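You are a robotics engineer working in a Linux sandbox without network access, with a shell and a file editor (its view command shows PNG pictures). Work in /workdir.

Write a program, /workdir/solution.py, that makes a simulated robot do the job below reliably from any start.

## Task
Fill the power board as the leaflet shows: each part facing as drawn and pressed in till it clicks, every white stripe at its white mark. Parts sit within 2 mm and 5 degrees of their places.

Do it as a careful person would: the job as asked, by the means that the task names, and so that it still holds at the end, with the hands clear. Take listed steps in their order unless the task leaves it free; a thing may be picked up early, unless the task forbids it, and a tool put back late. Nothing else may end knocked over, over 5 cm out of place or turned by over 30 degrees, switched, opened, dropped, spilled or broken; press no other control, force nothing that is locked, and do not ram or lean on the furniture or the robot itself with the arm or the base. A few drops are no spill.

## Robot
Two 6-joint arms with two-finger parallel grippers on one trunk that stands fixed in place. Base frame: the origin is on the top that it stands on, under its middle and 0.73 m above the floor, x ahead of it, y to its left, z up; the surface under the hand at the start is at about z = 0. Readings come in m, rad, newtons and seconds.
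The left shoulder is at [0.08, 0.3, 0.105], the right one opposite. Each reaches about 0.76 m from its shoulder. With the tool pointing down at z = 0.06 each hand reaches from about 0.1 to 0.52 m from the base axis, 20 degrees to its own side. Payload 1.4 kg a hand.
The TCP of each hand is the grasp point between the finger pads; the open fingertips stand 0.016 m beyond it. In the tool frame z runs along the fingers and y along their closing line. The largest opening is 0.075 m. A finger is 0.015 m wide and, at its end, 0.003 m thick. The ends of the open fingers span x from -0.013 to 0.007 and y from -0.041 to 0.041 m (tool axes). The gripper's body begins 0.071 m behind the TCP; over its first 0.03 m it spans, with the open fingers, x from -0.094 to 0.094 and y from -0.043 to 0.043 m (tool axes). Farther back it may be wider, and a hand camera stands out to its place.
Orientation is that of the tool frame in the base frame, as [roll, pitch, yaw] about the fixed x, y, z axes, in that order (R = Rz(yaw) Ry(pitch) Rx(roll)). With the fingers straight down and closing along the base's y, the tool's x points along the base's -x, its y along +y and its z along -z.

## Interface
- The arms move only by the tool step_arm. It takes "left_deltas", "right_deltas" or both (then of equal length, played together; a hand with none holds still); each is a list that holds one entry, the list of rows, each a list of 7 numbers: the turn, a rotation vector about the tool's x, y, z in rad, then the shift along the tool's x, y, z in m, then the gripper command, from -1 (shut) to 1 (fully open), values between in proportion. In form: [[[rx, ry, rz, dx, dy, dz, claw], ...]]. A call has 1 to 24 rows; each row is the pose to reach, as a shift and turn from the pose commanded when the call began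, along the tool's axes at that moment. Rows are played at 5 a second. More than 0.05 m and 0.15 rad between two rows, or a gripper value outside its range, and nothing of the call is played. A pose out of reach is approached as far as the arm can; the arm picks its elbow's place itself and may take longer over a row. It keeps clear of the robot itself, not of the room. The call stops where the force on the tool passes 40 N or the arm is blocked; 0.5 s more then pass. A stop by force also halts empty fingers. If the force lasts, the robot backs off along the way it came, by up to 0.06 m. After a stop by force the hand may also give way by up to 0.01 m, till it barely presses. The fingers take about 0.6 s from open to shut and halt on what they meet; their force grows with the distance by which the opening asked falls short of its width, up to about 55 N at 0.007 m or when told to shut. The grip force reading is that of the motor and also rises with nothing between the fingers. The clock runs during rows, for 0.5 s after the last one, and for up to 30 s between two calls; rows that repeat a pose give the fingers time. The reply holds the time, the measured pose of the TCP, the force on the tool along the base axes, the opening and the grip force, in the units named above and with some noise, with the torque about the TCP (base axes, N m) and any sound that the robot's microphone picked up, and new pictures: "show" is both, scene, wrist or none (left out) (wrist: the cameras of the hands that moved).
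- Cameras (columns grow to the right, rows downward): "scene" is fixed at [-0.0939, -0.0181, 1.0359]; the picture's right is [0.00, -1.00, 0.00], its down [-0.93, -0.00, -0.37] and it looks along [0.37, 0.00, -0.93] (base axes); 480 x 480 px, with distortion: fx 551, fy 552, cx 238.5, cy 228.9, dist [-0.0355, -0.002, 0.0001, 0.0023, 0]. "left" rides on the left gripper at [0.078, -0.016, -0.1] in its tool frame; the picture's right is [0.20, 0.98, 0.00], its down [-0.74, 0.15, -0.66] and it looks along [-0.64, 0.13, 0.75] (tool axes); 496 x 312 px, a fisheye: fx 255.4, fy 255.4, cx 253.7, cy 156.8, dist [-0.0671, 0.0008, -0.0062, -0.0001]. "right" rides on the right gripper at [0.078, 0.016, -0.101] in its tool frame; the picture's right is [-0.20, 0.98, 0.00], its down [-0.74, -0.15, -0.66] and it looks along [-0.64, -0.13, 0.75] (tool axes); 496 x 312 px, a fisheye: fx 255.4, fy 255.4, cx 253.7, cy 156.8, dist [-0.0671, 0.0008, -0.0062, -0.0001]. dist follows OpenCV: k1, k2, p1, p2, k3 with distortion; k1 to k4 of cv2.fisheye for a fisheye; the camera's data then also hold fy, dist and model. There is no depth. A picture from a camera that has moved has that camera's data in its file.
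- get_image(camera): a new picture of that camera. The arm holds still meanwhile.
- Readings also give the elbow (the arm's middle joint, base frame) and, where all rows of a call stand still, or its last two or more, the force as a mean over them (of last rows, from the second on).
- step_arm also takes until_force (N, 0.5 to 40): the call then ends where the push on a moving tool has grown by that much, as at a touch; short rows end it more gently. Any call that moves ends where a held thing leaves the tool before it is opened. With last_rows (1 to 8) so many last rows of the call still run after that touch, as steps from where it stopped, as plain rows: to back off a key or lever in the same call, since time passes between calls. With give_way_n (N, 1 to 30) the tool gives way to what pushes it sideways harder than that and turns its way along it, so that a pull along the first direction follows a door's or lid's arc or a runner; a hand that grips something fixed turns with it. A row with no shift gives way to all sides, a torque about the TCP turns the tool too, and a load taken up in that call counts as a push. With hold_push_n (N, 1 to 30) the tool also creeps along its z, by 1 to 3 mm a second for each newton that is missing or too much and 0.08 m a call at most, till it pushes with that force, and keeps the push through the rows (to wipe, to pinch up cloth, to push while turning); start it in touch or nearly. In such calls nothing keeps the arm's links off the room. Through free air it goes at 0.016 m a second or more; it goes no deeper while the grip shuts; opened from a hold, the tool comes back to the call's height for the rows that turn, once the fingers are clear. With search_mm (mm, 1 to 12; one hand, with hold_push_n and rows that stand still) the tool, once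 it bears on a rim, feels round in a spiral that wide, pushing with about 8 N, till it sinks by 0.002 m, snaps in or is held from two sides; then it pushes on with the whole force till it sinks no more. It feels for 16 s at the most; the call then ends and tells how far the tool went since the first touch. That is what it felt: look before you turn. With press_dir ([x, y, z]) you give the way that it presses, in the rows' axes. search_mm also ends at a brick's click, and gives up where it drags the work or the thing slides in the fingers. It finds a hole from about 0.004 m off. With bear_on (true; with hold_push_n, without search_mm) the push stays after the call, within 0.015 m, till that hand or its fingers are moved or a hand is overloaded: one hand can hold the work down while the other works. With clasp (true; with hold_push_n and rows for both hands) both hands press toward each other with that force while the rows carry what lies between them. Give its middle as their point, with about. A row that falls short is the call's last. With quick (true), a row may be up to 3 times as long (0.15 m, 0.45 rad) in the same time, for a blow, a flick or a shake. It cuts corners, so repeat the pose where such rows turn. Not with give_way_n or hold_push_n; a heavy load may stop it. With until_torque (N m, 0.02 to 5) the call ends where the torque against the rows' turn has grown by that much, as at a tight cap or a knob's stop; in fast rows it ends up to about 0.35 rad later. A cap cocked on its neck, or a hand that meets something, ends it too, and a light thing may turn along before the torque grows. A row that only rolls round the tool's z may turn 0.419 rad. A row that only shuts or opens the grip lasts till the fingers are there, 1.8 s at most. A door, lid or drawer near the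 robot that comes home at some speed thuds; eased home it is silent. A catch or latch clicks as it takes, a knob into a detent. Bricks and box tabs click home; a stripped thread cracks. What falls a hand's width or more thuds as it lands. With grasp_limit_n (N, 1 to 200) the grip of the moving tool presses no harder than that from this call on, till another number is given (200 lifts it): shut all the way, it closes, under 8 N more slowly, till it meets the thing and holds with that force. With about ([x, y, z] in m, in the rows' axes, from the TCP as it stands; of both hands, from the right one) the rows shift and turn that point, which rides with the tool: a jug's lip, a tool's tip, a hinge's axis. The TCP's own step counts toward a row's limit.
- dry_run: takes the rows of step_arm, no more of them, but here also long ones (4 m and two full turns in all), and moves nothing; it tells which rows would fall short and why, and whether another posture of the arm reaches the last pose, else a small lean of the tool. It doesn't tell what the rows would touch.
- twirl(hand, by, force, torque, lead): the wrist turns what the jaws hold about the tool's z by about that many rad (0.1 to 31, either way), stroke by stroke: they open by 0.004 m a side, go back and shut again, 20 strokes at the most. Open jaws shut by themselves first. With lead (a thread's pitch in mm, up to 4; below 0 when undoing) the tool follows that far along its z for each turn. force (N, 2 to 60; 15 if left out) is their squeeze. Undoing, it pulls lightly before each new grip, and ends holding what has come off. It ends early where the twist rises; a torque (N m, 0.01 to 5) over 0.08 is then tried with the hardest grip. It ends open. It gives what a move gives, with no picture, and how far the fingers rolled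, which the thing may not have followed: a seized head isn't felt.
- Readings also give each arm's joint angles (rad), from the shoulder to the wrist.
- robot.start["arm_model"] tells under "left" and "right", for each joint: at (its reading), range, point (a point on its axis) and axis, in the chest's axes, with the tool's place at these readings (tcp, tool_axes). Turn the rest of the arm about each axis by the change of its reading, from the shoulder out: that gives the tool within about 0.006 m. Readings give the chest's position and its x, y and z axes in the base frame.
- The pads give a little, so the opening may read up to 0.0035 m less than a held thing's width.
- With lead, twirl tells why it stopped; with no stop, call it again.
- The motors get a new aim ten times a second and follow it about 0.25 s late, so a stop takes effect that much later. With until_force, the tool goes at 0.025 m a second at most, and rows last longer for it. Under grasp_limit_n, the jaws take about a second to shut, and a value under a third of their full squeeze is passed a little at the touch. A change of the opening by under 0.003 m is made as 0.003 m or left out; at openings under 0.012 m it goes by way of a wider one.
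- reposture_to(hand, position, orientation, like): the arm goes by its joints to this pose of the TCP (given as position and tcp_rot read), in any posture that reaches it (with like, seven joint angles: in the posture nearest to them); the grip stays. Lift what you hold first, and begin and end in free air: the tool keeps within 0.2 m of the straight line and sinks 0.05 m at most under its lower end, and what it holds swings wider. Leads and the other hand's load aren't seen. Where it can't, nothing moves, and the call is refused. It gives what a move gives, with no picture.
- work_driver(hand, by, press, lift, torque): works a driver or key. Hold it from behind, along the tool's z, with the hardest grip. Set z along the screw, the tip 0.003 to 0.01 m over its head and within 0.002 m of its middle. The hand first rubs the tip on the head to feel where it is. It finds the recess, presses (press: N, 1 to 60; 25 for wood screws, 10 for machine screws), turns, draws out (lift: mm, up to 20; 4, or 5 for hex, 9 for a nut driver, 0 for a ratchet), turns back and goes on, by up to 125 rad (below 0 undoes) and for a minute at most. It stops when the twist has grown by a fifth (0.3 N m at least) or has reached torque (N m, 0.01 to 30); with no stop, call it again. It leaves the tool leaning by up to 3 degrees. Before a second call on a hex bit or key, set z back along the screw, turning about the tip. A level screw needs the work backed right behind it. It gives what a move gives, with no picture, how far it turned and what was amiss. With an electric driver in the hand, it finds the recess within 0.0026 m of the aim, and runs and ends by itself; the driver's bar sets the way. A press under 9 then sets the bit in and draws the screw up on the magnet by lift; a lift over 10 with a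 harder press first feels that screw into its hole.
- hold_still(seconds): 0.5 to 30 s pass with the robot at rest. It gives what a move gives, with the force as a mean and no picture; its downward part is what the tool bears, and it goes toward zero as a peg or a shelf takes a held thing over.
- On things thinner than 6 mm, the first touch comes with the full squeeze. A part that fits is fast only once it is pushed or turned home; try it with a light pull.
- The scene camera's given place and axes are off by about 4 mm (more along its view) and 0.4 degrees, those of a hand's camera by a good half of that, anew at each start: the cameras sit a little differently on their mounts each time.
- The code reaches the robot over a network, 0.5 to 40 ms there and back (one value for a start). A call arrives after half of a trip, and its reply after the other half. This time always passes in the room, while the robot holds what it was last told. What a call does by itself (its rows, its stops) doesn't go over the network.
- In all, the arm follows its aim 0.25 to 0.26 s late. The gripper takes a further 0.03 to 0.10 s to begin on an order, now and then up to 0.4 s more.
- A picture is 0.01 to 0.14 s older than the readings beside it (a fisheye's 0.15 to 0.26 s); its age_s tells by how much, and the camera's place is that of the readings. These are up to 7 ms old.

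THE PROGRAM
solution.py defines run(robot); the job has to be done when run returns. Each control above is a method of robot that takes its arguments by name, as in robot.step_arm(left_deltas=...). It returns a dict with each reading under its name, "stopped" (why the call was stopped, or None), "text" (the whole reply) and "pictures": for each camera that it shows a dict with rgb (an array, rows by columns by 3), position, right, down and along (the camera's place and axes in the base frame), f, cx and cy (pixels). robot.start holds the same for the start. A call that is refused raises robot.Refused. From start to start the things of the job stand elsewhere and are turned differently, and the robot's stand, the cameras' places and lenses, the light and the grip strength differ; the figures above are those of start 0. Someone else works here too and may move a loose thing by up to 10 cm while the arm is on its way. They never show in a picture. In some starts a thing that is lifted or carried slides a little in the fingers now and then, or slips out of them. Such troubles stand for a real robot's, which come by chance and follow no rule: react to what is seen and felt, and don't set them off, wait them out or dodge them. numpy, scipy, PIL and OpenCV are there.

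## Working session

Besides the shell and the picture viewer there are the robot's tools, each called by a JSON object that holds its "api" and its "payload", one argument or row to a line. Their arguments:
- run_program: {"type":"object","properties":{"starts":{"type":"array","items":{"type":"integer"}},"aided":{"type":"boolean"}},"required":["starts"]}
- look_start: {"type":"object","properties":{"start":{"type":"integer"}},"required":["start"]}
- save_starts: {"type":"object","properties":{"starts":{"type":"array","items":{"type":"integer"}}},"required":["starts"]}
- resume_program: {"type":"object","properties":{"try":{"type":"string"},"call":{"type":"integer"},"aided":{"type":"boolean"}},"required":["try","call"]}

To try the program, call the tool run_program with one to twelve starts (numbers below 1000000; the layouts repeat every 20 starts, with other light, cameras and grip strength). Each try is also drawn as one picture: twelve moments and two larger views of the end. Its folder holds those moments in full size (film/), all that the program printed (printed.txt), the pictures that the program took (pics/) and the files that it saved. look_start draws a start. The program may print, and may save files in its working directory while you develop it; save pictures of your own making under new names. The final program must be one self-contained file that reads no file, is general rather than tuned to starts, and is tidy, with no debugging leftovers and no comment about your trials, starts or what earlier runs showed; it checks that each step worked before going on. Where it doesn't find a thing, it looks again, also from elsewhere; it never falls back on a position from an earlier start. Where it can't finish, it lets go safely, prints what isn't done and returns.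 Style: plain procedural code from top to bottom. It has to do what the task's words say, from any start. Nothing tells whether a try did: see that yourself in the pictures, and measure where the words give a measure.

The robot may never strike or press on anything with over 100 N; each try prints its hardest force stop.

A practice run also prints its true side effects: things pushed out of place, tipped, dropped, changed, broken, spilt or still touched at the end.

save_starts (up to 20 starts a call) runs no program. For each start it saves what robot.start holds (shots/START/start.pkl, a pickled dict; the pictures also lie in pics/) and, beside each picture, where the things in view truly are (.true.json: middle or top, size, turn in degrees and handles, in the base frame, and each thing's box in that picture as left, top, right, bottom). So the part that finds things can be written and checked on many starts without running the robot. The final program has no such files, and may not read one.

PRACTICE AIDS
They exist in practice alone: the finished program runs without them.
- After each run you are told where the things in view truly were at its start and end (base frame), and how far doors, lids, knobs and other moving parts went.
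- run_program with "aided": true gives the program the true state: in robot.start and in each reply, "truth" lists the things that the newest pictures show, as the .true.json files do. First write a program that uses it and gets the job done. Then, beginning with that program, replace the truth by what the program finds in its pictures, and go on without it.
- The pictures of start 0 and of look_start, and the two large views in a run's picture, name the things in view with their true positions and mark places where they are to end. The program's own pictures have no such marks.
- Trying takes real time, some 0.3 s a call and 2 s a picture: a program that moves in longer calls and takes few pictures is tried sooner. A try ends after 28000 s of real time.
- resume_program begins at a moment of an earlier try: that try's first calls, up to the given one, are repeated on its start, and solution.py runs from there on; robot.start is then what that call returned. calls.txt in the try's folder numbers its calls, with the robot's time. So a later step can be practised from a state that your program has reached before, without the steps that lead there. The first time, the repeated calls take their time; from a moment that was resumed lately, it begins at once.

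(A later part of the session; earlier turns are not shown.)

```bash
cd /workdir; ls; wc -l src/*.py dev.py
```

```text
__pycache__
an1.py
build.py
cal1.pkl
cal1.py
cal2.pkl
cal2.py
cal3.py
cal4.pkl
cam.py
dev.py
fake.py
kin.py
lib.py
mosaic.png
pics
runs
shots
show.py
solution.py
src
start0
t1.py
t2.py
t3.py
t4.py
t5.py
v
  204 src/00_head.py
  168 src/10_board.py
   95 src/20_calib.py
  100 src/30_motion.py
   59 dev.py
  626 total
```

```bash
cd /workdir; cat src/00_head.py src/10_board.py
```

```text
"""Fills the power board: finds each part, turns it upright from hand to hand and presses it home."""
from types import SimpleNamespace as Record

import cv2
import numpy as np
from scipy import ndimage
from scipy.spatial.transform import Rotation

MM = 0.001
HANDS = ("left", "right")
SIDE = {"left": 1, "right": -1}
OTHER = {"left": "right", "right": "left"}
X, Y, Z = np.eye(3)
now = Record()


# ---------------------------------------------------------------- geometry

def turn(vector):
    return cv2.Rodrigues(np.asarray(vector, float))[0]


def turn_vector(R):
    v = np.array([R[2, 1] - R[1, 2], R[0, 2] - R[2, 0], R[1, 0] - R[0, 1]]) / 2
    sine, cosine = np.linalg.norm(v), (np.trace(R) - 1) / 2
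    if cosine < -0.95:
        return Rotation.from_matrix(R).as_rotvec()
    return v * np.arctan2(sine, cosine) / max(sine, 1e-12)


def turns(axis, angles):
    """Rotation matrices about one of the axes 0, 1, 2 for an array of angles."""
    i, j = (axis + 1) % 3, (axis + 2) % 3
    R = np.zeros(np.shape(angles) + (3, 3))
    R[..., axis, axis] = 1
    R[..., i, i] = R[..., j, j] = np.cos(angles)
    R[..., j, i] = np.sin(angles)
    R[..., i, j] = -R[..., j, i]
    return R


def pose(R=np.eye(3), p=(0, 0, 0)):
    R, p = np.asarray(R, float), np.asarray(p, float)
    M = np.zeros(np.broadcast_shapes(R.shape[:-2], p.shape[:-1]) + (4, 4))
    M[..., :3, :3], M[..., :3, 3], M[..., 3, 3] = R, p, 1
    return M


def shift(p):
    return pose(p=p)


def inverse(M):
    R = np.swapaxes(M[..., :3, :3], -1, -2)
    return pose(R, -(R @ M[..., :3, 3:])[..., 0])


def carry(M, points):
    """Points moved by one pose or by each of a stack of poses."""
    moved = np.asarray(points) @ np.swapaxes(M[..., :3, :3], -1, -2)
    return moved + (M[:3, 3] if M.ndim == 2 else M[..., None, :3, 3])


def nudge(v):
    return pose(turn(v[:3]), v[3:])


def gap(A, B):
    """The turn and shift that lead from pose A to pose B, along A's axes."""
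    D = inverse(A) @ B
    return np.r_[turn_vector(D[:3, :3]), D[:3, 3]]


def unit(v):
    v = np.asarray(v, float)
    return v / (np.linalg.norm(v, axis=-1, keepdims=True) + 1e-12)


def frame(z, x):
    z = unit(z)
    x = unit(x - z * np.sum(x * z, -1, keepdims=True))
    return np.stack(np.broadcast_arrays(x, np.cross(z, x), z), -1)


def grid(*values):
    """Every combination of the values, one array for each argument."""
    return [a.ravel() for a in np.meshgrid(*values, indexing="ij")]


# ---------------------------------------------------------------- arm kinematics

LIMITS = np.array([[-2.583, 3.019], [-1.535, 2.059], [0.035, 3.054], [-1.535, 1.535], [0.035, 3.106], [-2.059, 2.059]])
UPPER_ARM, FOREARM, WRIST, TOOL = 0.264, np.array([0.245, 0, 0.06]), 0.074, np.array([0.044, 0, 0.16626])


def shoulder(hand):
    return np.array([0.06, 0.3 * SIDE[hand], 0.1048])


def links(hand, q):
    """The frames of the six joints and of the tool."""
    s, q = SIDE[hand], np.asarray(q)
    steps = [pose(turns(2, -s * q[..., 0]), shoulder(hand)),
             pose(turns(1, q[..., 1]), [0.02, 0, 0]),
             pose(turns(1, q[..., 2] - np.pi / 2), [0, 0, UPPER_ARM]),
             pose(turns(1, q[..., 3]), FOREARM),
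             pose(turns(2, s * (q[..., 4] - np.pi / 2)), [WRIST, 0, 0]),
             pose(turns(1, np.pi / 2) @ turns(2, -s * q[..., 5])),
             shift(TOOL)]
    frames = steps[:1]
    for step in steps[1:]:
        frames.append(frames[-1] @ step)
    return frames


def tool_pose(hand, q):
    return links(hand, q)[-1]


def joints_for(hand, G):
    """Joint angles for one tool pose or a stack of them; NaN out of reach."""
    s = SIDE[hand]
    wrist = G[..., :3, 3] - G[..., :3, :3] @ TOOL - shoulder(hand)
    heading = np.arctan2(wrist[..., 1], wrist[..., 0])
    R = turns(2, -heading) @ G[..., :3, :3]
    pitch, yaw = np.arctan2(-R[..., 2, 2], R[..., 0, 2]), np.arcsin(np.clip(R[..., 1, 2], -1, 1))
    pitch = np.where(pitch < -np.pi / 2, pitch + 2 * np.pi, pitch)
    out = np.hypot(wrist[..., 0], wrist[..., 1]) - 0.02 - WRIST * np.cos(pitch)
    up = wrist[..., 2] + WRIST * np.sin(pitch)
    span = np.hypot(out, up)
    cosine = (span ** 2 + UPPER_ARM ** 2 - FOREARM @ FOREARM) / (2 * span * UPPER_ARM)
    upper = np.arctan2(up, out) + np.arccos(np.where(abs(cosine) < 1, cosine, np.nan))
    fore = np.arctan2(up - UPPER_ARM * np.sin(upper), out - UPPER_ARM * np.cos(upper)) - np.arctan2(FOREARM[2], FOREARM[0])
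    rest = np.swapaxes(turns(1, pitch) @ turns(2, yaw) @ turns(1, np.pi / 2), -1, -2) @ R
    roll = np.arctan2(rest[..., 1, 0], rest[..., 0, 0])
    return np.stack([-s * heading, np.pi / 2 - upper, upper - fore, pitch + fore, np.pi / 2 + s * yaw, -s * roll], -1)


def jacobian(hand, q, at):
    """How the joints turn and shift a frame that rides on the tool, along that frame's axes."""
    s, frames = SIDE[hand], links(hand, q)
    axes = np.array([k * F[:3, i] for F, i, k in zip(frames, (2, 1, 1, 1, 2, 2), (-s, 1, 1, 1, s, -s))])
    arms = at[:3, 3] - np.array([F[:3, 3] for F in frames[:6]])
    return np.r_[(axes @ at[:3, :3]).T, (np.cross(axes, arms) @ at[:3, :3]).T]


# ---------------------------------------------------------------- cameras

def given_place(picture):
    return pose(frame(picture["along"], np.asarray(picture["right"])), picture["position"])


def project(lens, P):
    """Pixels of points that are given in the camera's frame."""
    k, x, y, z = lens["dist"], P[..., 0], P[..., 1], P[..., 2]
    if lens["model"] == "fisheye":
        r = np.hypot(x, y) + 1e-12
        t = np.arctan2(r, z)
        t2 = t * t
        s = np.where(t < 1.25, t * (1 + t2 * (k[0] + t2 * (k[1] + t2 * (k[2] + t2 * k[3])))), 9) / r
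        x, y = s * x, s * y
    else:
        z = np.maximum(z, 1e-3)
        x, y = x / z, y / z
        r2 = np.minimum(x * x + y * y, 2)
        s = 1 + r2 * (k[0] + r2 * (k[1] + r2 * k[4]))
        x, y = x * s + 2 * k[2] * x * y + k[3] * (r2 + 2 * x * x), y * s + k[2] * (r2 + 2 * y * y) + 2 * k[3] * x * y
    return np.stack([lens["cx"] + lens["f"] * x, lens["cy"] + lens["fy"] * y], -1)


def rays(lens, pixels):
    """Unit directions, in the camera's frame, in which the pixels look."""
    k = lens["dist"]
    x, y = (pixels[..., 0] - lens["cx"]) / lens["f"], (pixels[..., 1] - lens["cy"]) / lens["fy"]
    d = t = np.hypot(x, y) + 1e-12
    for _ in range(8):
        t2 = np.minimum(t * t, 1.8)
        t = d / (1 + t2 * (k[0] + t2 * (k[1] + (t2 * (k[2] + t2 * k[3]) if lens["model"] == "fisheye" else 0))))
    if lens["model"] != "fisheye":
        t = np.arctan(t)
    return np.stack([np.sin(t) * x / d, np.sin(t) * y / d, np.cos(t)], -1)


def pixel_jacobian(lens, P):
    """How the pixels of points in the camera's frame change as the points move."""
    here = project(lens, P)
    return np.stack([(project(lens, P + 1e-6 * axis) - here) / 1e-6 for axis in np.eye(3)], -1)


def motion_jacobian(points):
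    """How points move under a small turn and shift of their frame."""
    J = np.zeros(points.shape + (6,))
    for i, axis in enumerate(np.eye(3)):
        J[..., i], J[..., 3 + i] = np.cross(axis, points), axis
    return J


def sample(image, pixels, how=cv2.INTER_LINEAR):
    """The image's values at an array of pixels; zero outside."""
    flat = np.asarray(pixels, np.float32).reshape(-1, 2)
    padded = np.zeros((len(flat) // 512 + 1, 512, 2), np.float32)
    padded.reshape(-1, 2)[:len(flat)] = flat
    values = cv2.remap(image, padded, None, how).reshape((-1,) + image.shape[2:])
    return values[:len(flat)].reshape(pixels.shape[:-1] + image.shape[2:])


# ---------------------------------------------------------------- the board's print (mm; x away from the robot, y to the left)

BOARD_TOP = 0.0196
HOLES = [(54, 83), (44, 83), (54, 38), (44, 38), (54, -7), (44, -7), (55, -54), (55, -90), (40, -72), (7, 82), (7, 68),
         (-15, 89), (-15, 61), (-2, 17), (-2, -1), (-49, 97), (-57, 97), (-53, 77), (-49, 54), (-57, 54), (-53, 34),
         (-52, -67.8), (-52, -78), (-52, -88.1)]
OUTLINES = [(49, -72, 14.8, 25.8), (-4, 75, 16.8, 21.8), (-2, 8, 9.8, 16.8), (-53, 87, 8.8, 15.3), (-53, 44, 8.8, 15.3),
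            (-55, -78, 8.8, 16.8)]
WHITE_BARS = [(-23.5, 75, 2.1, 5), (-53, 105, 9, 1.9), (-53, 62, 9, 1.9)]
CIRCLES = [(49, 83), (49, 38), (49, -7)]
TRACKS = [(7.6, [(55, 95), (55, -54)]), (7.6, [(43, 95), (43, -30), (36, -40), (36, -72)]), (4.6, [(43, 82), (7, 82)]),
          (4.6, [(7, 68), (7, 40), (-2, 30), (-2, 17)]), (4.6, [(-2, -1), (-2, -20), (6, -26), (43, -26)]),
          (3.8, [(-15, 89), (-26, 97), (-49, 97)]), (3.8, [(-15, 61), (-26, 54), (-49, 54)]),
          (4.6, [(-53, 77), (-34, 68), (-34, 8)]), (4.6, [(-53, 34), (-53, 22), (-61, 12), (-61, 8)]),
          (4.6, [(-34, -34), (-34, -70), (-42, -78), (-52, -78)]), (4.6, [(-61, -34), (-61, -50), (-52, -58), (-52, -68)])]
SMALL_CHIPS = [(16, -40 - 7 * i) for i in range(8)] + [(-2 - 5 * i, 36) for i in range(3)]
LETTERS = [(69, 103, 4), (69, 60, 4.3), (69, 15, 4.3), (67, -38, 6.8), (-16, 46, 4), (-17, 8, 4), (-20, -66, 9), (-28, -39, 4),
           (-68, -39, 4), (-67, 87, 4.5), (-67, 44, 4.5), (-69, -78, 9.5)]
PRINT_SPAN, PRINT_STEP = np.array([90, 130]), 0.5


def draw_print():
    """The board from above, as a colour picture."""
    fine = 4
    scale = fine / PRINT_STEP
    image = np.full((int(2 * PRINT_SPAN[0] * scale), int(2 * PRINT_SPAN[1] * scale), 3), 95, np.uint8)

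    def at(points):
        return np.round(((PRINT_SPAN - np.array(points, float))[:, ::-1] * scale + (fine - 1) / 2) * 16).astype(np.int32)

    def fill(points, colour):
        cv2.fillPoly(image, [at(points)], colour, shift=4)

    def rectangle(x, y, dx, dy):
        return [(x - dx, y - dy), (x - dx, y + dy), (x + dx, y + dy), (x + dx, y - dy)]

    def arc(x, y, r, half=np.pi):
        return [(x - r * np.cos(a), y + r * np.sin(a)) for a in np.linspace(-half, half, 60)]

    def stroke(points, closed, colour, width):
        cv2.polylines(image, [at(points)], closed, colour, int(width * scale), shift=4)

    white = (205, 210, 205)
    fill(rectangle(0, 0, 75, 110), (38, 88, 58))
    for width, points in TRACKS:
        stroke(points, False, (46, 114, 74), width)
    fill(rectangle(49, 97.2, 12, 2.2), (38, 88, 58))
    for x, y, dx, dy in OUTLINES:
        stroke(rectangle(x, y, dx, dy), True, white, 0.6)
    for bar in WHITE_BARS:
        fill(rectangle(*bar), white)
    for x, y in CIRCLES:
        stroke(arc(x, y, 18.3), True, white, 0.5)
        fill(arc(x, y, 23.5, 0.42) + arc(x, y, 11, 0.42)[::-1], white)
    for x, y in SMALL_CHIPS:
        fill(rectangle(x, y, 0.9, 1.7), (30, 36, 32))
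    for x, y, dy in LETTERS:
        fill(rectangle(x, y, 2.4, dy), (120, 150, 130))
    for x, y in HOLES:
        fill(arc(x, y, 2.9), (175, 178, 175))
        fill(arc(x, y, 1.45), (25, 25, 25))
    for side in (-1, 1):
        fill(rectangle(0, side * 114, 60, 6.5), (120, 124, 130))
    fill(rectangle(-7, -67, 5, 31), (190, 186, 170))
    return cv2.resize(image, None, fx=1 / fine, fy=1 / fine, interpolation=cv2.INTER_AREA).astype(np.float32)


def print_marks():
    """Middle and half width of the places of the print that are matched in pictures."""
    corners = [(x + i * dx, y + j * dy) for x, y, dx, dy in OUTLINES for i in (-1, 1) for j in (-1, 1) if y + j * dy < 100]
    wedges = [(x - r, y + j * w) for x, y in CIRCLES for r, w in ((21.5, 9), (12, 4)) for j in (-1, 1)]
    crossings = [(x + 6 * i, y + 17.5 * j) for x, y in CIRCLES for i in (-1, 1) for j in (-1, 1)]
    others = [(-23.5, 75), (7, 40), (-2, -20), (-34, 68), (-34, 54), (-42, -76), (-60, -50), (16, -47), (16, -75), (-7, 36)]
    return [(x, y, 4) for x, y in HOLES + corners + wedges] + [(x, y, 6) for x, y in crossings + others]


PRINT, MARKS = draw_print(), print_marks()


def from_above(lens, image, camera, span, step):
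    """The image as it lies on the plane z = 0 of the frame in which the camera's pose is given."""
    xs, ys = np.meshgrid(np.arange(span[0], -span[0], -step), np.arange(span[1], -span[1], -step), indexing="ij")
    return sample(image, project(lens, carry(inverse(camera), np.stack([xs, ys, 0 * xs], -1) * MM)))


def greenness(rgb):
    return np.clip((rgb[..., 1] - np.maximum(rgb[..., 0], rgb[..., 2])) / (rgb[..., 1] + 10), -0.05, 0.3)


def print_search(view, camera, reach, headings, heights):
    """The camera's pose over the board at which the green of the picture best matches the board, and that match."""
    wanted = cv2.resize(greenness(PRINT), None, fx=0.25, fy=0.25, interpolation=cv2.INTER_AREA)
    green, best = cv2.GaussianBlur(greenness(view.rgb), (0, 0), 0.7), (-1, camera)
    for heading, height in zip(*grid(headings, heights)):
        trial = pose(turn(heading * Z), height * Z) @ camera
        match = cv2.matchTemplate(from_above(view.lens, green, trial, PRINT_SPAN + reach, 2), wanted, cv2.TM_CCOEFF_NORMED)
        if match.max() > best[0]:
            cell = np.unravel_index(match.argmax(), match.shape)
            best = match.max(), shift(np.r_[2 * np.array(cell) - reach, 0] * MM) @ trial
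    return best


def print_matches(view, camera, reach):
    """Marks of the print that are found within reach (mm) of where they are expected: points, pixels, quality."""
    above = from_above(view.lens, view.rgb[..., :2].mean(-1), camera, PRINT_SPAN, PRINT_STEP)
    free = from_above(view.lens, view.free, camera, PRINT_SPAN, PRINT_STEP)
    grey, w, found = PRINT[..., :2].mean(-1), int(reach / PRINT_STEP), []
    for x, y, half in MARKS:
        r, c, h = *np.round((PRINT_SPAN - (x, y)) / PRINT_STEP).astype(int), int(half / PRINT_STEP)
        point = np.r_[PRINT_SPAN - np.array([r, c]) * PRINT_STEP, 0] * MM
        line = camera[:3, 3] - point
        grain = np.linalg.norm(line) / view.lens["f"] / (PRINT_STEP * MM) / np.sqrt(max(unit(line)[2], 0.01))
        if min(r, c) < h + w or free[r - h:r + h + 1, c - h:c + h + 1].min() < 0.9 or grain > 6:
            continue
        patch = cv2.GaussianBlur(grey[r - h - 6:r + h + 7, c - h - 6:c + h + 7], (0, 0), 0.65 * grain)[6:-6, 6:-6]
        match = cv2.matchTemplate(above[r - h - w:r + h + w + 1, c - h - w:c + h + w + 1], patch, cv2.TM_CCOEFF_NORMED)
        i, j = np.unravel_index(match.argmax(), match.shape)
        if match[i, j] > 0.75 and 0 < i < match.shape[0] - 1 and 0 < j < match.shape[1] - 1:
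            off = np.array([i - w + peak(*match[i - 1:i + 2, j]), j - w + peak(*match[i, j - 1:j + 2]), 0])
            found.append([*point, *project(view.lens, carry(inverse(camera), point - off * PRINT_STEP * MM)), match[i, j]])
    found = np.array(found).reshape(-1, 6)
    return found[:, :3], found[:, 3:5], found[:, 5]


def peak(before, at, after):
    """Where the top of a parabola through three values lies."""
    return (before - after) / (2 * (before + after - 2 * at) - 1e-9)


def fit_camera(lens, camera, spread, points, pixels, quality):
    """The camera's pose from matched points and an expected pose; the points' information, their pull and their number."""
    fitted, trust = camera, np.linalg.inv(spread)
    noise = 0.12 + 1.2 * (1 - quality)
    for tolerance in (1000, 30, 12, 8, 5, 3, 2, 2, 2):
        seen = carry(inverse(fitted), points)
        miss = (pixels - project(lens, seen)) / noise[:, None]
        weight = 1 / (1 + (miss ** 2).sum(1) / tolerance ** 2) ** 2
        J = -pixel_jacobian(lens, seen) @ motion_jacobian(seen) / noise[:, None, None]
        told = np.einsum("n,nai,naj->ij", weight, J, J)
        pull = np.einsum("n,nai,na->i", weight, J, miss)
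        fitted = fitted @ nudge(np.linalg.solve(told + trust, pull + trust @ gap(fitted, camera)))
    return fitted, told, trust @ gap(camera, fitted), int((weight > 0.3).sum())


def register(view, camera, spread):
    """Fits the camera's pose over the board to the print, from an expected pose with the given covariance."""
    J = motion_jacobian(inverse(camera)[:3, 3])
    doubt = np.sqrt(np.trace(J @ spread @ J.T)) / MM
    starts, reaches, leeway = [camera], (3.5, 1.5), spread
    if doubt > 4:
        reach = 2 * int(min(doubt + 4, 25))
        found = print_search(view, camera, reach, np.arange(-2, 3) * reach / 1200, np.array([-1, 0, 1]) * reach / 4000)[1]
        around = np.array([(0, 0, 0), (1, 1, 0), (-1, -1, 0), (1, -1, 0), (-1, 1, 0)]) * 0.006
        starts = [shift(step) @ start for step in around for start in (found, camera)]
        reaches, leeway = (6, 4, 2.5, 1.5), np.diag([0.06] * 3 + [0.02] * 3) ** 2
    best = camera, np.zeros((6, 6)), np.zeros(6), 0
    for start in starts:
        result = (start,)
        for reach in reaches:
            result = fit_camera(view.lens, start, leeway, *print_matches(view, result[0], reach))
        miss = gap(camera, result[0])
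        if result[3] > best[3] and miss @ np.linalg.solve(spread, miss) < 150 and (doubt <= 4 or result[3] >= 18):
            best = result
        if best[3] >= 30:
            break
    return best
```

```bash
cd /workdir; cat src/20_calib.py src/30_motion.py dev.py build.py show.py
```

```text
# ---------------------------------------------------------------- self-calibration on the board's print
# now.errors: the board's x, y, z and heading; then for each arm six joint offsets, six of the camera's mount, four of sag.

ERROR_SPREAD = np.r_[0.02, 0.02, 0.003, 0.04, np.tile([0.035] * 6 + [0.005] * 3 + [0.002] * 3 + [0.002, 0.003, 0.006, 0.006], 2)]
ARM_ERRORS = {"left": slice(4, 20), "right": slice(20, 36)}
BACKLASH = np.array([0.003, 0.0013, 0.0005, 0.0005, 0.0014, 0.001])
READING_NOISE = np.diag([0.0018] * 3 + [0.0005] * 3) ** 2
MASSES = [(1, 1.3, (0, 0, 0.13)), (2, 0.9, (0.12, 0, 0.05)), (3, 0.45, (0.06, 0, 0.03)), (4, 0.4, (0.03, 0, 0)), (5, 0.7, (0.015, 0, 0.08))]


def board_pose():
    return pose(turn(now.errors[3] * Z), now.errors[:3])


def weight_torques(hand, q):
    """The torques that the arm's weight puts on its second to fifth joint, less their usual values."""
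    frames = links(hand, q)
    axes = [frames[1][:3, 1], frames[2][:3, 1], frames[3][:3, 1], SIDE[hand] * frames[4][:3, 2]]
    moments = np.cumsum([9.81 * mass * carry(frames[k], middle) for k, mass, middle in MASSES[::-1]], 0)[::-1]
    weights = np.cumsum([9.81 * mass for _, mass, _ in MASSES[::-1]])[::-1]
    arms = [moments[j] - weights[j] * frames[j + 1][:3, 3] for j in range(4)]
    return np.array([a[1] * r[0] - a[0] * r[1] for a, r in zip(axes, arms)]) - [7.5, 5.3, 0.4, 0]


def joint_errors(hand, q):
    """True less read joint angles."""
    errors = now.errors[ARM_ERRORS[hand]]
    return errors[:6] + np.r_[0, errors[12:] * weight_torques(hand, q), 0]


def camera_mount(hand):
    return now.mount[hand] @ nudge(now.errors[ARM_ERRORS[hand]][6:12])


def read_tool(hand):
    return pose(Rotation.from_euler("xyz", now.reading[hand + "_tcp_rot"]).as_matrix(), now.reading[hand + "_position"])


def read_joints(hand):
    return joints_for(hand, read_tool(hand))


def taut_joints(hand):
    """The read joint angles less the play that the motors have taken up."""
    q = read_joints(hand)
    return q - BACKLASH * np.clip((now.aim[hand] - q) / 0.004, -1, 1)


def true_joints(hand):
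    q = taut_joints(hand)
    return q + joint_errors(hand, q)


def true_tool(hand):
    return tool_pose(hand, true_joints(hand))


def expected_camera(hand, q):
    """The camera's pose over the board at these read joint angles, and how it depends on now.errors."""
    angles = q + joint_errors(hand, q)
    camera = tool_pose(hand, angles) @ camera_mount(hand)
    by_joints, J = jacobian(hand, angles, camera), np.zeros((6, len(now.errors)))
    J[:, ARM_ERRORS[hand]] = np.c_[by_joints, np.eye(6), by_joints[:, 1:5] * weight_torques(hand, q)]
    J[3:, :3] = -camera[:3, :3].T
    J[:, 3] = -np.r_[camera[2, :3], np.cross(Z, camera[:3, 3] - now.errors[:3]) @ camera[:3, :3]]
    return inverse(board_pose()) @ camera, J


def calibrate():
    """Fits now.errors to all the sights of the board."""
    for _ in range(2 if len(now.sights) < 12 else 1):
        trust = np.diag(ERROR_SPREAD ** -2.0)
        pull = trust @ (now.first_errors - now.errors)
        for sight in now.sights:
            camera, J = expected_camera(sight.hand, sight.q)
            blend = np.linalg.inv(np.eye(6) + sight.told @ READING_NOISE)
            miss = sight.told @ gap(camera, sight.camera) + sight.pull
            trust += J.T @ blend @ sight.told @ J
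            pull += J.T @ blend @ miss
        now.spread = np.linalg.inv(trust)
        now.errors = now.errors + now.spread @ pull


def place_view(view):
    """Sets the camera's pose of a hand's picture from the joint angles and, where it shows, from the board."""
    camera, J = expected_camera(view.hand, view.q)
    fitted, told, pull, view.marks = register(view, camera, J @ now.spread @ J.T + READING_NOISE)
    if view.marks >= 10:
        now.sights = [s for s in now.sights if s.hand != view.hand or s.marks > view.marks + 5 or abs(s.q - view.q).max() > 0.15]
        now.sights.append(Record(hand=view.hand, q=view.q, camera=fitted, told=told, pull=pull, marks=view.marks))
        calibrate()
    view.camera = board_pose() @ (fitted if view.marks >= 4 else camera)
    view.tool = view.camera @ inverse(camera_mount(view.hand))


# ---------------------------------------------------------------- motion

FRICTION = np.array([0.005, 0.019, 0.0145, 0.0105, 0.012, 0.011])
WIDEST = 0.075


def note(reply):
    now.reading = reply
    return reply


def play(aims, opening=None, quick=False, **options):
    """Commands the hands through rows of joint angles; aims and opening are keyed by hand. Returns why it stopped."""
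    now.opening.update(opening or {})
    count = max(len(rows) for rows in aims.values())
    for first in range(0, count, 24):
        deltas = {}
        for hand, rows in aims.items():
            rows = [rows[min(i, len(rows) - 1)] for i in range(first, min(first + 24, count))]
            origin, claw = tool_pose(hand, now.aim[hand]), float(np.clip(2 * now.opening[hand] / WIDEST - 1, -1, 1))
            deltas[hand + "_deltas"] = [[gap(origin, G).tolist() + [claw] for G in tool_pose(hand, np.array(rows))]]
            now.aim[hand] = rows[-1]
        if quick:
            options["quick"] = True
        if note(now.robot.step_arm(**deltas, **options))["stopped"]:
            return now.reading["stopped"]
    return None


def spaced(hand, path, shift_step, turn_step, eased):
    """Rows along a path of joint angles, no farther apart than the steps."""
    fine = np.concatenate([np.linspace(a, b, 12, endpoint=False) for a, b in zip(path, path[1:])] + [path[-1:]])
    G = tool_pose(hand, fine)
    D = inverse(G[:-1]) @ G[1:]
    turned = np.arccos(np.clip((np.trace(D[:, :3, :3], axis1=1, axis2=2) - 1) / 2, -1, 1))
    steps = np.maximum.reduce([np.linalg.norm(D[:, :3, 3], axis=1) / shift_step, turned / turn_step,
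                               abs(np.diff(fine, axis=0)).max(1) / (1.2 * turn_step)])
    along = np.r_[0, np.cumsum(steps + 1e-9)]
    pace = np.r_[0.5, np.ones(max(int(along[-1] - 0.3), 0)), 0.6, 0.2] if eased else np.ones(int(along[-1]) + 1)
    wanted = np.cumsum(pace) / pace.sum() * along[-1]
    return np.stack([np.interp(wanted, along, fine[:, j]) for j in range(6)], -1)


def aims_along(hand, path, shift_step, turn_step, rest=1, eased=True):
    """Rows of aims that make the true joint angles follow the path, leading each joint by its friction."""
    rows = spaced(hand, np.array([true_joints(hand), *path]), shift_step, turn_step, eased)
    going = np.clip(np.diff(np.r_[[true_joints(hand)], rows], axis=0) / 0.0015, -1, 1)
    errors = np.linspace(joint_errors(hand, read_joints(hand)), joint_errors(hand, rows[-1]), len(rows) + 1)[1:]
    aims = np.clip(rows - errors + (FRICTION + BACKLASH) * going, LIMITS[:, 0] + 0.003, LIMITS[:, 1] - 0.003)
    return list(aims) + [aims[-1]] * rest


def sweep(paths, opening=None):
    """Moves hands briskly through free air along paths of true joint angles."""
    return play({hand: aims_along(hand, path, 0.07, 0.28) for hand, path in paths.items()}, opening, quick=True)


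def line(A, B, count=5):
    """Poses along the straight way from A to B."""
    v = gap(A, B)
    return np.array([A @ nudge(v * k / count) for k in range(1, count + 1)])


def glide(hand, G, step=0.02, **options):
    """Moves the tool straight to the true pose G."""
    return play({hand: aims_along(hand, joints_for(hand, line(true_tool(hand), G)), step, 0.07)}, **options)


def set_aim(hand, G):
    """Gives the arm an absolute aim, near the true pose G."""
    q = joints_for(hand, G)
    q = q - joint_errors(hand, q)
    G = tool_pose(hand, q)
    note(now.robot.reposture_to(hand=hand, position=G[:3, 3].tolist(), orientation=Rotation.from_matrix(G[:3, :3]).as_euler("xyz").tolist()))
    now.aim[hand] = q


def make_view(name, picture):
    lens = {key: picture[key] for key in ("f", "fy", "cx", "cy", "dist", "model")}
    view = Record(hand=name, lens=lens, rgb=picture["rgb"].astype(np.float32), camera=given_place(picture))
    view.free = np.ones(view.rgb.shape[:2], np.float32)
    if name != "scene":
        view.q, view.width = taut_joints(name), now.reading[name + "_width"]
        place_view(view)
    return view


def look(name):
    return make_view(name, now.robot.get_image(camera=name)["pictures"][name])


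def begin(robot):
    now.robot, now.reading, now.sights = robot, robot.start, []
    now.opening = {hand: WIDEST for hand in HANDS}
    now.aim = {hand: read_joints(hand) for hand in HANDS}
    now.mount = {hand: inverse(read_tool(hand)) @ given_place(robot.start["pictures"][hand]) for hand in HANDS}
    now.first_errors = np.r_[0.34, 0, BOARD_TOP, np.zeros(33)]
    now.errors, now.spread = now.first_errors, np.diag(ERROR_SPREAD ** 2)
from lib import *
import lib,pickle,time
np.set_printoptions(precision=4,suppress=True,linewidth=200)
def down(yaw=0,t=0,s=0,roll=0): return turn([0,0,yaw])@turn([s,0,0])@frame([np.sin(t),0,-np.cos(t)],np.array([-np.cos(t),0,-np.sin(t)]))@turn([0,0,roll])
def okq(q,m=.06): return ((q>LIMITS[:,0]+m)&(q<LIMITS[:,1]-m)).all(-1)
LOG=[]
def snap(h,tag=None):
    v=look(h); d=dict(vars(v)); d['rgb']=v.rgb.astype(np.uint8); d.pop('free'); d['tag']=tag; d['board']=board_pose()
    d['tools']={k:true_tool(k) for k in HANDS}; d['widths']={k:now.reading[k+'_width'] for k in HANDS}; d['qs']={k:taut_joints(k) for k in HANDS}
    LOG.append(d); return v
def save(): pickle.dump(dict(log=LOG,errors=now.errors,mount=now.mount,truth=now.robot.start.get('truth'),sights=[vars(s) for s in now.sights]),open('log.pkl','wb'))
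def goto(h,G,zmin=.07):
    q0=true_joints(h); q=joints_for(h,G)
    path=[q]
    if tool_pose(h,np.linspace(q0,q,20))[:,2,3].min()<min(zmin,G[2,3]-.005,true_tool(h)[2,3]-.005):
        m=(q0+q)/2; m[1]-=.1; m[2]-=.2; path=[m,q]
    st=sweep({h:path})
    if st: print('STOP',st)
def start(robot,n=6):
    begin(robot)
    tr={x['name']:x for x in robot.start['truth']}
    c=np.array(tr['gas nozzle']['centre'])-[.01,.4,0] if 'gas nozzle' in tr else np.array(tr['fan housing']['centre'])-[.01,-.405,0]
    now.first_errors[:2]=c[:2]
    rng=np.random.default_rng(1)
    for h in HANDS:
        s=SIDE[h]
        set_aim(h,pose(down(0,.3),[.36,.32*s,.15]))
    for h in HANDS:
        s=SIDE[h];Gs=[]
        for roll in np.linspace(-1.3,1.3,n):
          for _ in range(3000):
            hd=np.arctan2(c[1]-.3*s,c[0]-.06)
            R=down(hd,rng.uniform(-.1,.6),rng.uniform(-.5,.5),roll+rng.uniform(-.3,.3))
            a=R@[-.4,0,.91]
            if a[2]>-.7: continue
            G=pose(R,np.r_[c[:2],.02]-a*rng.uniform(.2,.28)-R@[.078,0,-.1])
            if G[2,3]>.085 and okq(joints_for(h,G),.1): Gs.append(G); break
        for G in Gs:
            goto(h,G); v=snap(h,'cal'); print(h,v.marks,end=' ')
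        goto(h,pose(down(0,.3),[.33,.36*s,.15]))
    print(now.errors)
def views_of(h,target,rng,d0,d1,n=4000,zmin=.06,off=(.1,.45)):
    hd=np.arctan2(target[1]-.3*SIDE[h],target[0]-.06)
    R=turns(2,hd+np.zeros(n))@turns(0,rng.uniform(-1,1,n))@turns(1,-rng.uniform(-.6,1.2,n))@down()@turns(2,rng.uniform(-2,2,n))
    a=(R@camera_mount(h)[:3,:3]@unit(np.c_[rng.uniform(-.3,.3,n),-rng.uniform(*off,n),np.ones(n)])[...,None])[...,0]
    eye=target-a*rng.uniform(d0,d1,n)[:,None]
    G=pose(R,eye-R@camera_mount(h)[:3,3])
    P=carry(G,np.array([[0,.04,.016],[0,-.04,.016],[.1,0,-.1],[0,.09,-.07],[0,-.09,-.07],[-.09,.09,-.07],[-.09,-.09,-.07]]))
    ok=okq(joints_for(h,G),.08)&(P[...,2].min(1)>zmin)&((P[...,0]-.35*P[...,2]).max(1)<now.errors[0]+.17)&(np.hypot(P[...,0],P[...,1]).min(1)>.11)
    return G[ok],a[ok]
TRACE=open('trace.txt','w') if 'runs' in __import__('os').getcwd() else None
_note=lib.note
def note(r):
    _note(r)
    if TRACE:
        extra=[l for l in r['text'].split('\n') if not l.startswith(('t:','left_','right_','chest'))]
        print(r['t'],r['stopped'],extra,*[(h[0],((read_joints(h)-now.aim[h])*1000).round().tolist(),r[h+'_ft_force'],r[h+'_width']) for h in HANDS],file=TRACE,flush=True)
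    return r
lib.note=note
import glob,sys
s=''.join(open(f).read() for f in sorted(glob.glob('/workdir/src/*.py')))
open('/workdir/lib.py','w').write(s)
import cv2,numpy as np
def sheet(ims,cols,name,scale=1,flip=False):
    ims=[np.ascontiguousarray(np.clip(i,0,255).astype(np.uint8)[::-1,::-1] if flip else np.clip(i,0,255).astype(np.uint8)) for i in ims]
    ims=[cv2.resize(i,None,fx=scale,fy=scale,interpolation=cv2.INTER_CUBIC) if scale!=1 else i for i in ims]
    h=max(i.shape[0] for i in ims);w=max(i.shape[1] for i in ims)
    out=np.zeros((h*((len(ims)+cols-1)//cols),w*cols,3),np.uint8)
    for k,i in enumerate(ims): out[k//cols*h:k//cols*h+i.shape[0],k%cols*w:k%cols*w+i.shape[1]]=i
    cv2.imwrite('/workdir/v/'+name+'.png',out[...,::-1])
```

View /workdir/start0/pics/000_scene.png

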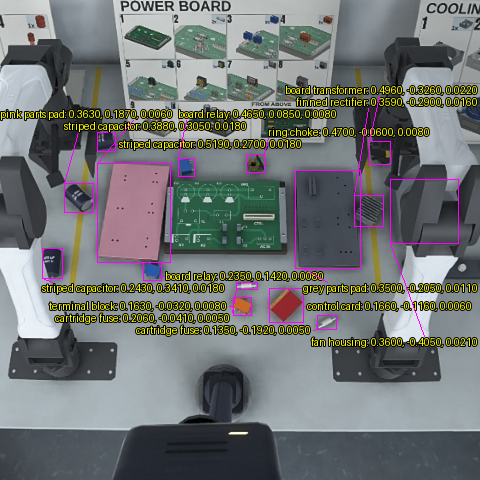

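```bash
cd /workdir; ls v runs; python -c "
import json,glob
for s in (0,1):
  t=json.load(open(glob.glob(f'shots/{s}/pics/*scene*.true.json')[0]))
  print(type(t), t.keys() if isinstance(t,dict) else len(t))
  L=t if isinstance(t,list) else t[[k for k in t if isinstance(t[k],list)][0]]
  for x in L[:13]: print(x)
"
```

```text
runs:
002_start1
003_start0
004_start0
004_start10
004_start20
005_start0
006_start0
007_start0
007_start10
007_start13
007_start14
007_start5
007_start8
007_start9
008_start10

v:
a.png
b.png
g0.png
g1.png
g2.png
g3.png
<class 'dict'> dict_keys(['time_s', 'things'])
{'name': 'striped capacitor', 'centre': [0.519, 0.27, 0.018], 'size': [0.035, 0.035, 0.055], 'yaw': 100.0, 'tilt': 90, 'foot_top_z': [0.0, 0.035], 'box': [97, 132, 115, 151]}
{'name': 'striped capacitor', 'centre': [0.243, 0.341, 0.018], 'size': [0.035, 0.035, 0.055], 'yaw': -178.0, 'tilt': 90, 'foot_top_z': [0.0, 0.035], 'box': [42, 248, 62, 278]}
{'name': 'striped capacitor', 'centre': [0.388, 0.305, 0.018], 'size': [0.035, 0.035, 0.055], 'yaw': 48.0, 'tilt': 90, 'foot_top_z': [0.0, 0.035], 'box': [64, 183, 93, 212]}
{'name': 'board relay', 'centre': [0.465, 0.085, 0.008], 'size': [0.029, 0.016, 0.027], 'yaw': -165.0, 'tilt': 90, 'foot_top_z': [0.0, 0.016], 'box': [178, 158, 194, 176]}
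{'name': 'board relay', 'centre': [0.235, 0.142, 0.008], 'size': [0.029, 0.016, 0.027], 'yaw': -107.0, 'tilt': 90, 'foot_top_z': [0.0, 0.016], 'box': [143, 262, 161, 280]}
{'name': 'ring choke', 'centre': [0.47, -0.06, 0.008], 'size': [0.032, 0.018, 0.038], 'yaw': -154.0, 'tilt': 95, 'foot_top_z': [-0.002, 0.019], 'box': [246, 154, 264, 172]}
{'name': 'finned rectifier', 'centre': [0.359, -0.29, 0.016], 'size': [0.05, 0.026, 0.045], 'yaw': 151.0, 'tilt': 83, 'foot_top_z': [-0.001, 0.033], 'box': [354, 195, 383, 226]}
{'name': 'board transformer', 'centre': [0.496, -0.326, 0.022], 'size': [0.042, 0.032, 0.043], 'yaw': 3.0, 'tilt': 139, 'foot_top_z': [-0.005, 0.048], 'box': [369, 141, 390, 164]}
{'name': 'terminal block', 'centre': [0.163, -0.032, 0.008], 'size': [0.032, 0.016, 0.025], 'yaw': 64.0, 'tilt': 90, 'foot_top_z': [0.0, 0.016], 'box': [233, 297, 251, 315]}
{'name': 'cartridge fuse', 'centre': [0.206, -0.041, 0.005], 'size': [0.038, 0.01, 0.01], 'yaw': 95.0, 'tilt': 0, 'foot_top_z': [0.0, 0.01], 'box': [236, 282, 257, 289]}
{'name': 'cartridge fuse', 'centre': [0.135, -0.192, 0.005], 'size': [0.038, 0.01, 0.01], 'yaw': 118.0, 'tilt': 0, 'foot_top_z': [0.0, 0.01], 'box': [317, 315, 336, 329]}
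{'name': 'control card', 'centre': [0.166, -0.116, 0.006], 'size': [0.054, 0.011, 0.04], 'yaw': -45.0, 'tilt': 90, 'foot_top_z': [0.0, 0.011], 'box': [269, 288, 303, 322]}
{'name': 'gas nozzle', 'centre': [0.36, 0.4, 0.039], 'size': [0.025, 0.024, 0.078], 'yaw': -90.0, 'tilt': 0, 'foot_top_z': [0.0, 0.078]}
<class 'dict'> dict_keys(['time_s', 'things'])
{'name': 'striped capacitor', 'centre': [0.246, 0.125, 0.018], 'size': [0.035, 0.035, 0.055], 'yaw': -151.0, 'tilt': 90, 'foot_top_z': [0.0, 0.035], 'box': [183, 358, 205, 377]}
{'name': 'striped capacitor', 'centre': [0.405, 0.138, 0.018], 'size': [0.035, 0.035, 0.055], 'yaw': -82.0, 'tilt': 90, 'foot_top_z': [0.0, 0.035]}
{'name': 'striped capacitor', 'centre': [0.5, -0.094, 0.018], 'size': [0.035, 0.035, 0.055], 'yaw': -42.0, 'tilt': 90, 'foot_top_z': [-0.005, 0.041], 'box': [142, 244, 166, 263]}
{'name': 'board relay', 'centre': [0.242, -0.255, 0.008], 'size': [0.029, 0.016, 0.027], 'yaw': 117.0, 'tilt': 90, 'foot_top_z': [0.0, 0.016], 'box': [277, 248, 289, 261]}
{'name': 'board relay', 'centre': [0.113, -0.045, 0.008], 'size': [0.029, 0.016, 0.027], 'yaw': -50.0, 'tilt': 90, 'foot_top_z': [0.0, 0.016], 'box': [283, 331, 298, 348]}
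{'name': 'ring choke', 'centre': [0.173, -0.254, 0.008], 'size': [0.032, 0.018, 0.038], 'yaw': -97.0, 'tilt': 95, 'foot_top_z': [-0.002, 0.019], 'box': [300, 257, 317, 273]}
{'name': 'finned rectifier', 'centre': [0.499, -0.508, 0.013], 'size': [0.05, 0.026, 0.045], 'yaw': -16.0, 'tilt': 90, 'foot_top_z': [0.0, 0.026], 'box': [249, 160, 256, 168]}
{'name': 'board transformer', 'centre': [0.323, -0.488, 0.019], 'size': [0.042, 0.032, 0.043], 'yaw': -5.0, 'tilt': 105, 'foot_top_z': [-0.002, 0.04], 'box': [287, 178, 309, 196]}
{'name': 'terminal block', 'centre': [0.195, -0.341, 0.008], 'size': [0.032, 0.016, 0.025], 'yaw': 57.0, 'tilt': 90, 'foot_top_z': [0.0, 0.016], 'box': [308, 233, 324, 246]}
{'name': 'cartridge fuse', 'centre': [0.476, -0.147, 0.005], 'size': [0.038, 0.01, 0.01], 'yaw': 34.0, 'tilt': 0, 'foot_top_z': [0.0, 0.01], 'box': [168, 244, 184, 249]}
{'name': 'cartridge fuse', 'centre': [0.224, -0.148, 0.005], 'size': [0.038, 0.01, 0.01], 'yaw': 156.0, 'tilt': 0, 'foot_top_z': [0.0, 0.01], 'box': [261, 281, 274, 295]}
{'name': 'control card', 'centre': [0.463, -0.294, 0.006], 'size': [0.054, 0.011, 0.04], 'yaw': 154.0, 'tilt': 90, 'foot_top_z': [0.0, 0.011], 'box': [201, 203, 226, 221]}
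{'name': 'gas nozzle', 'centre': [0.36, 0.2, 0.039], 'size': [0.025, 0.024, 0.078], 'yaw': -90.0, 'tilt': 0, 'foot_top_z': [0.0, 0.078], 'box': [117, 368, 129, 380]}
```

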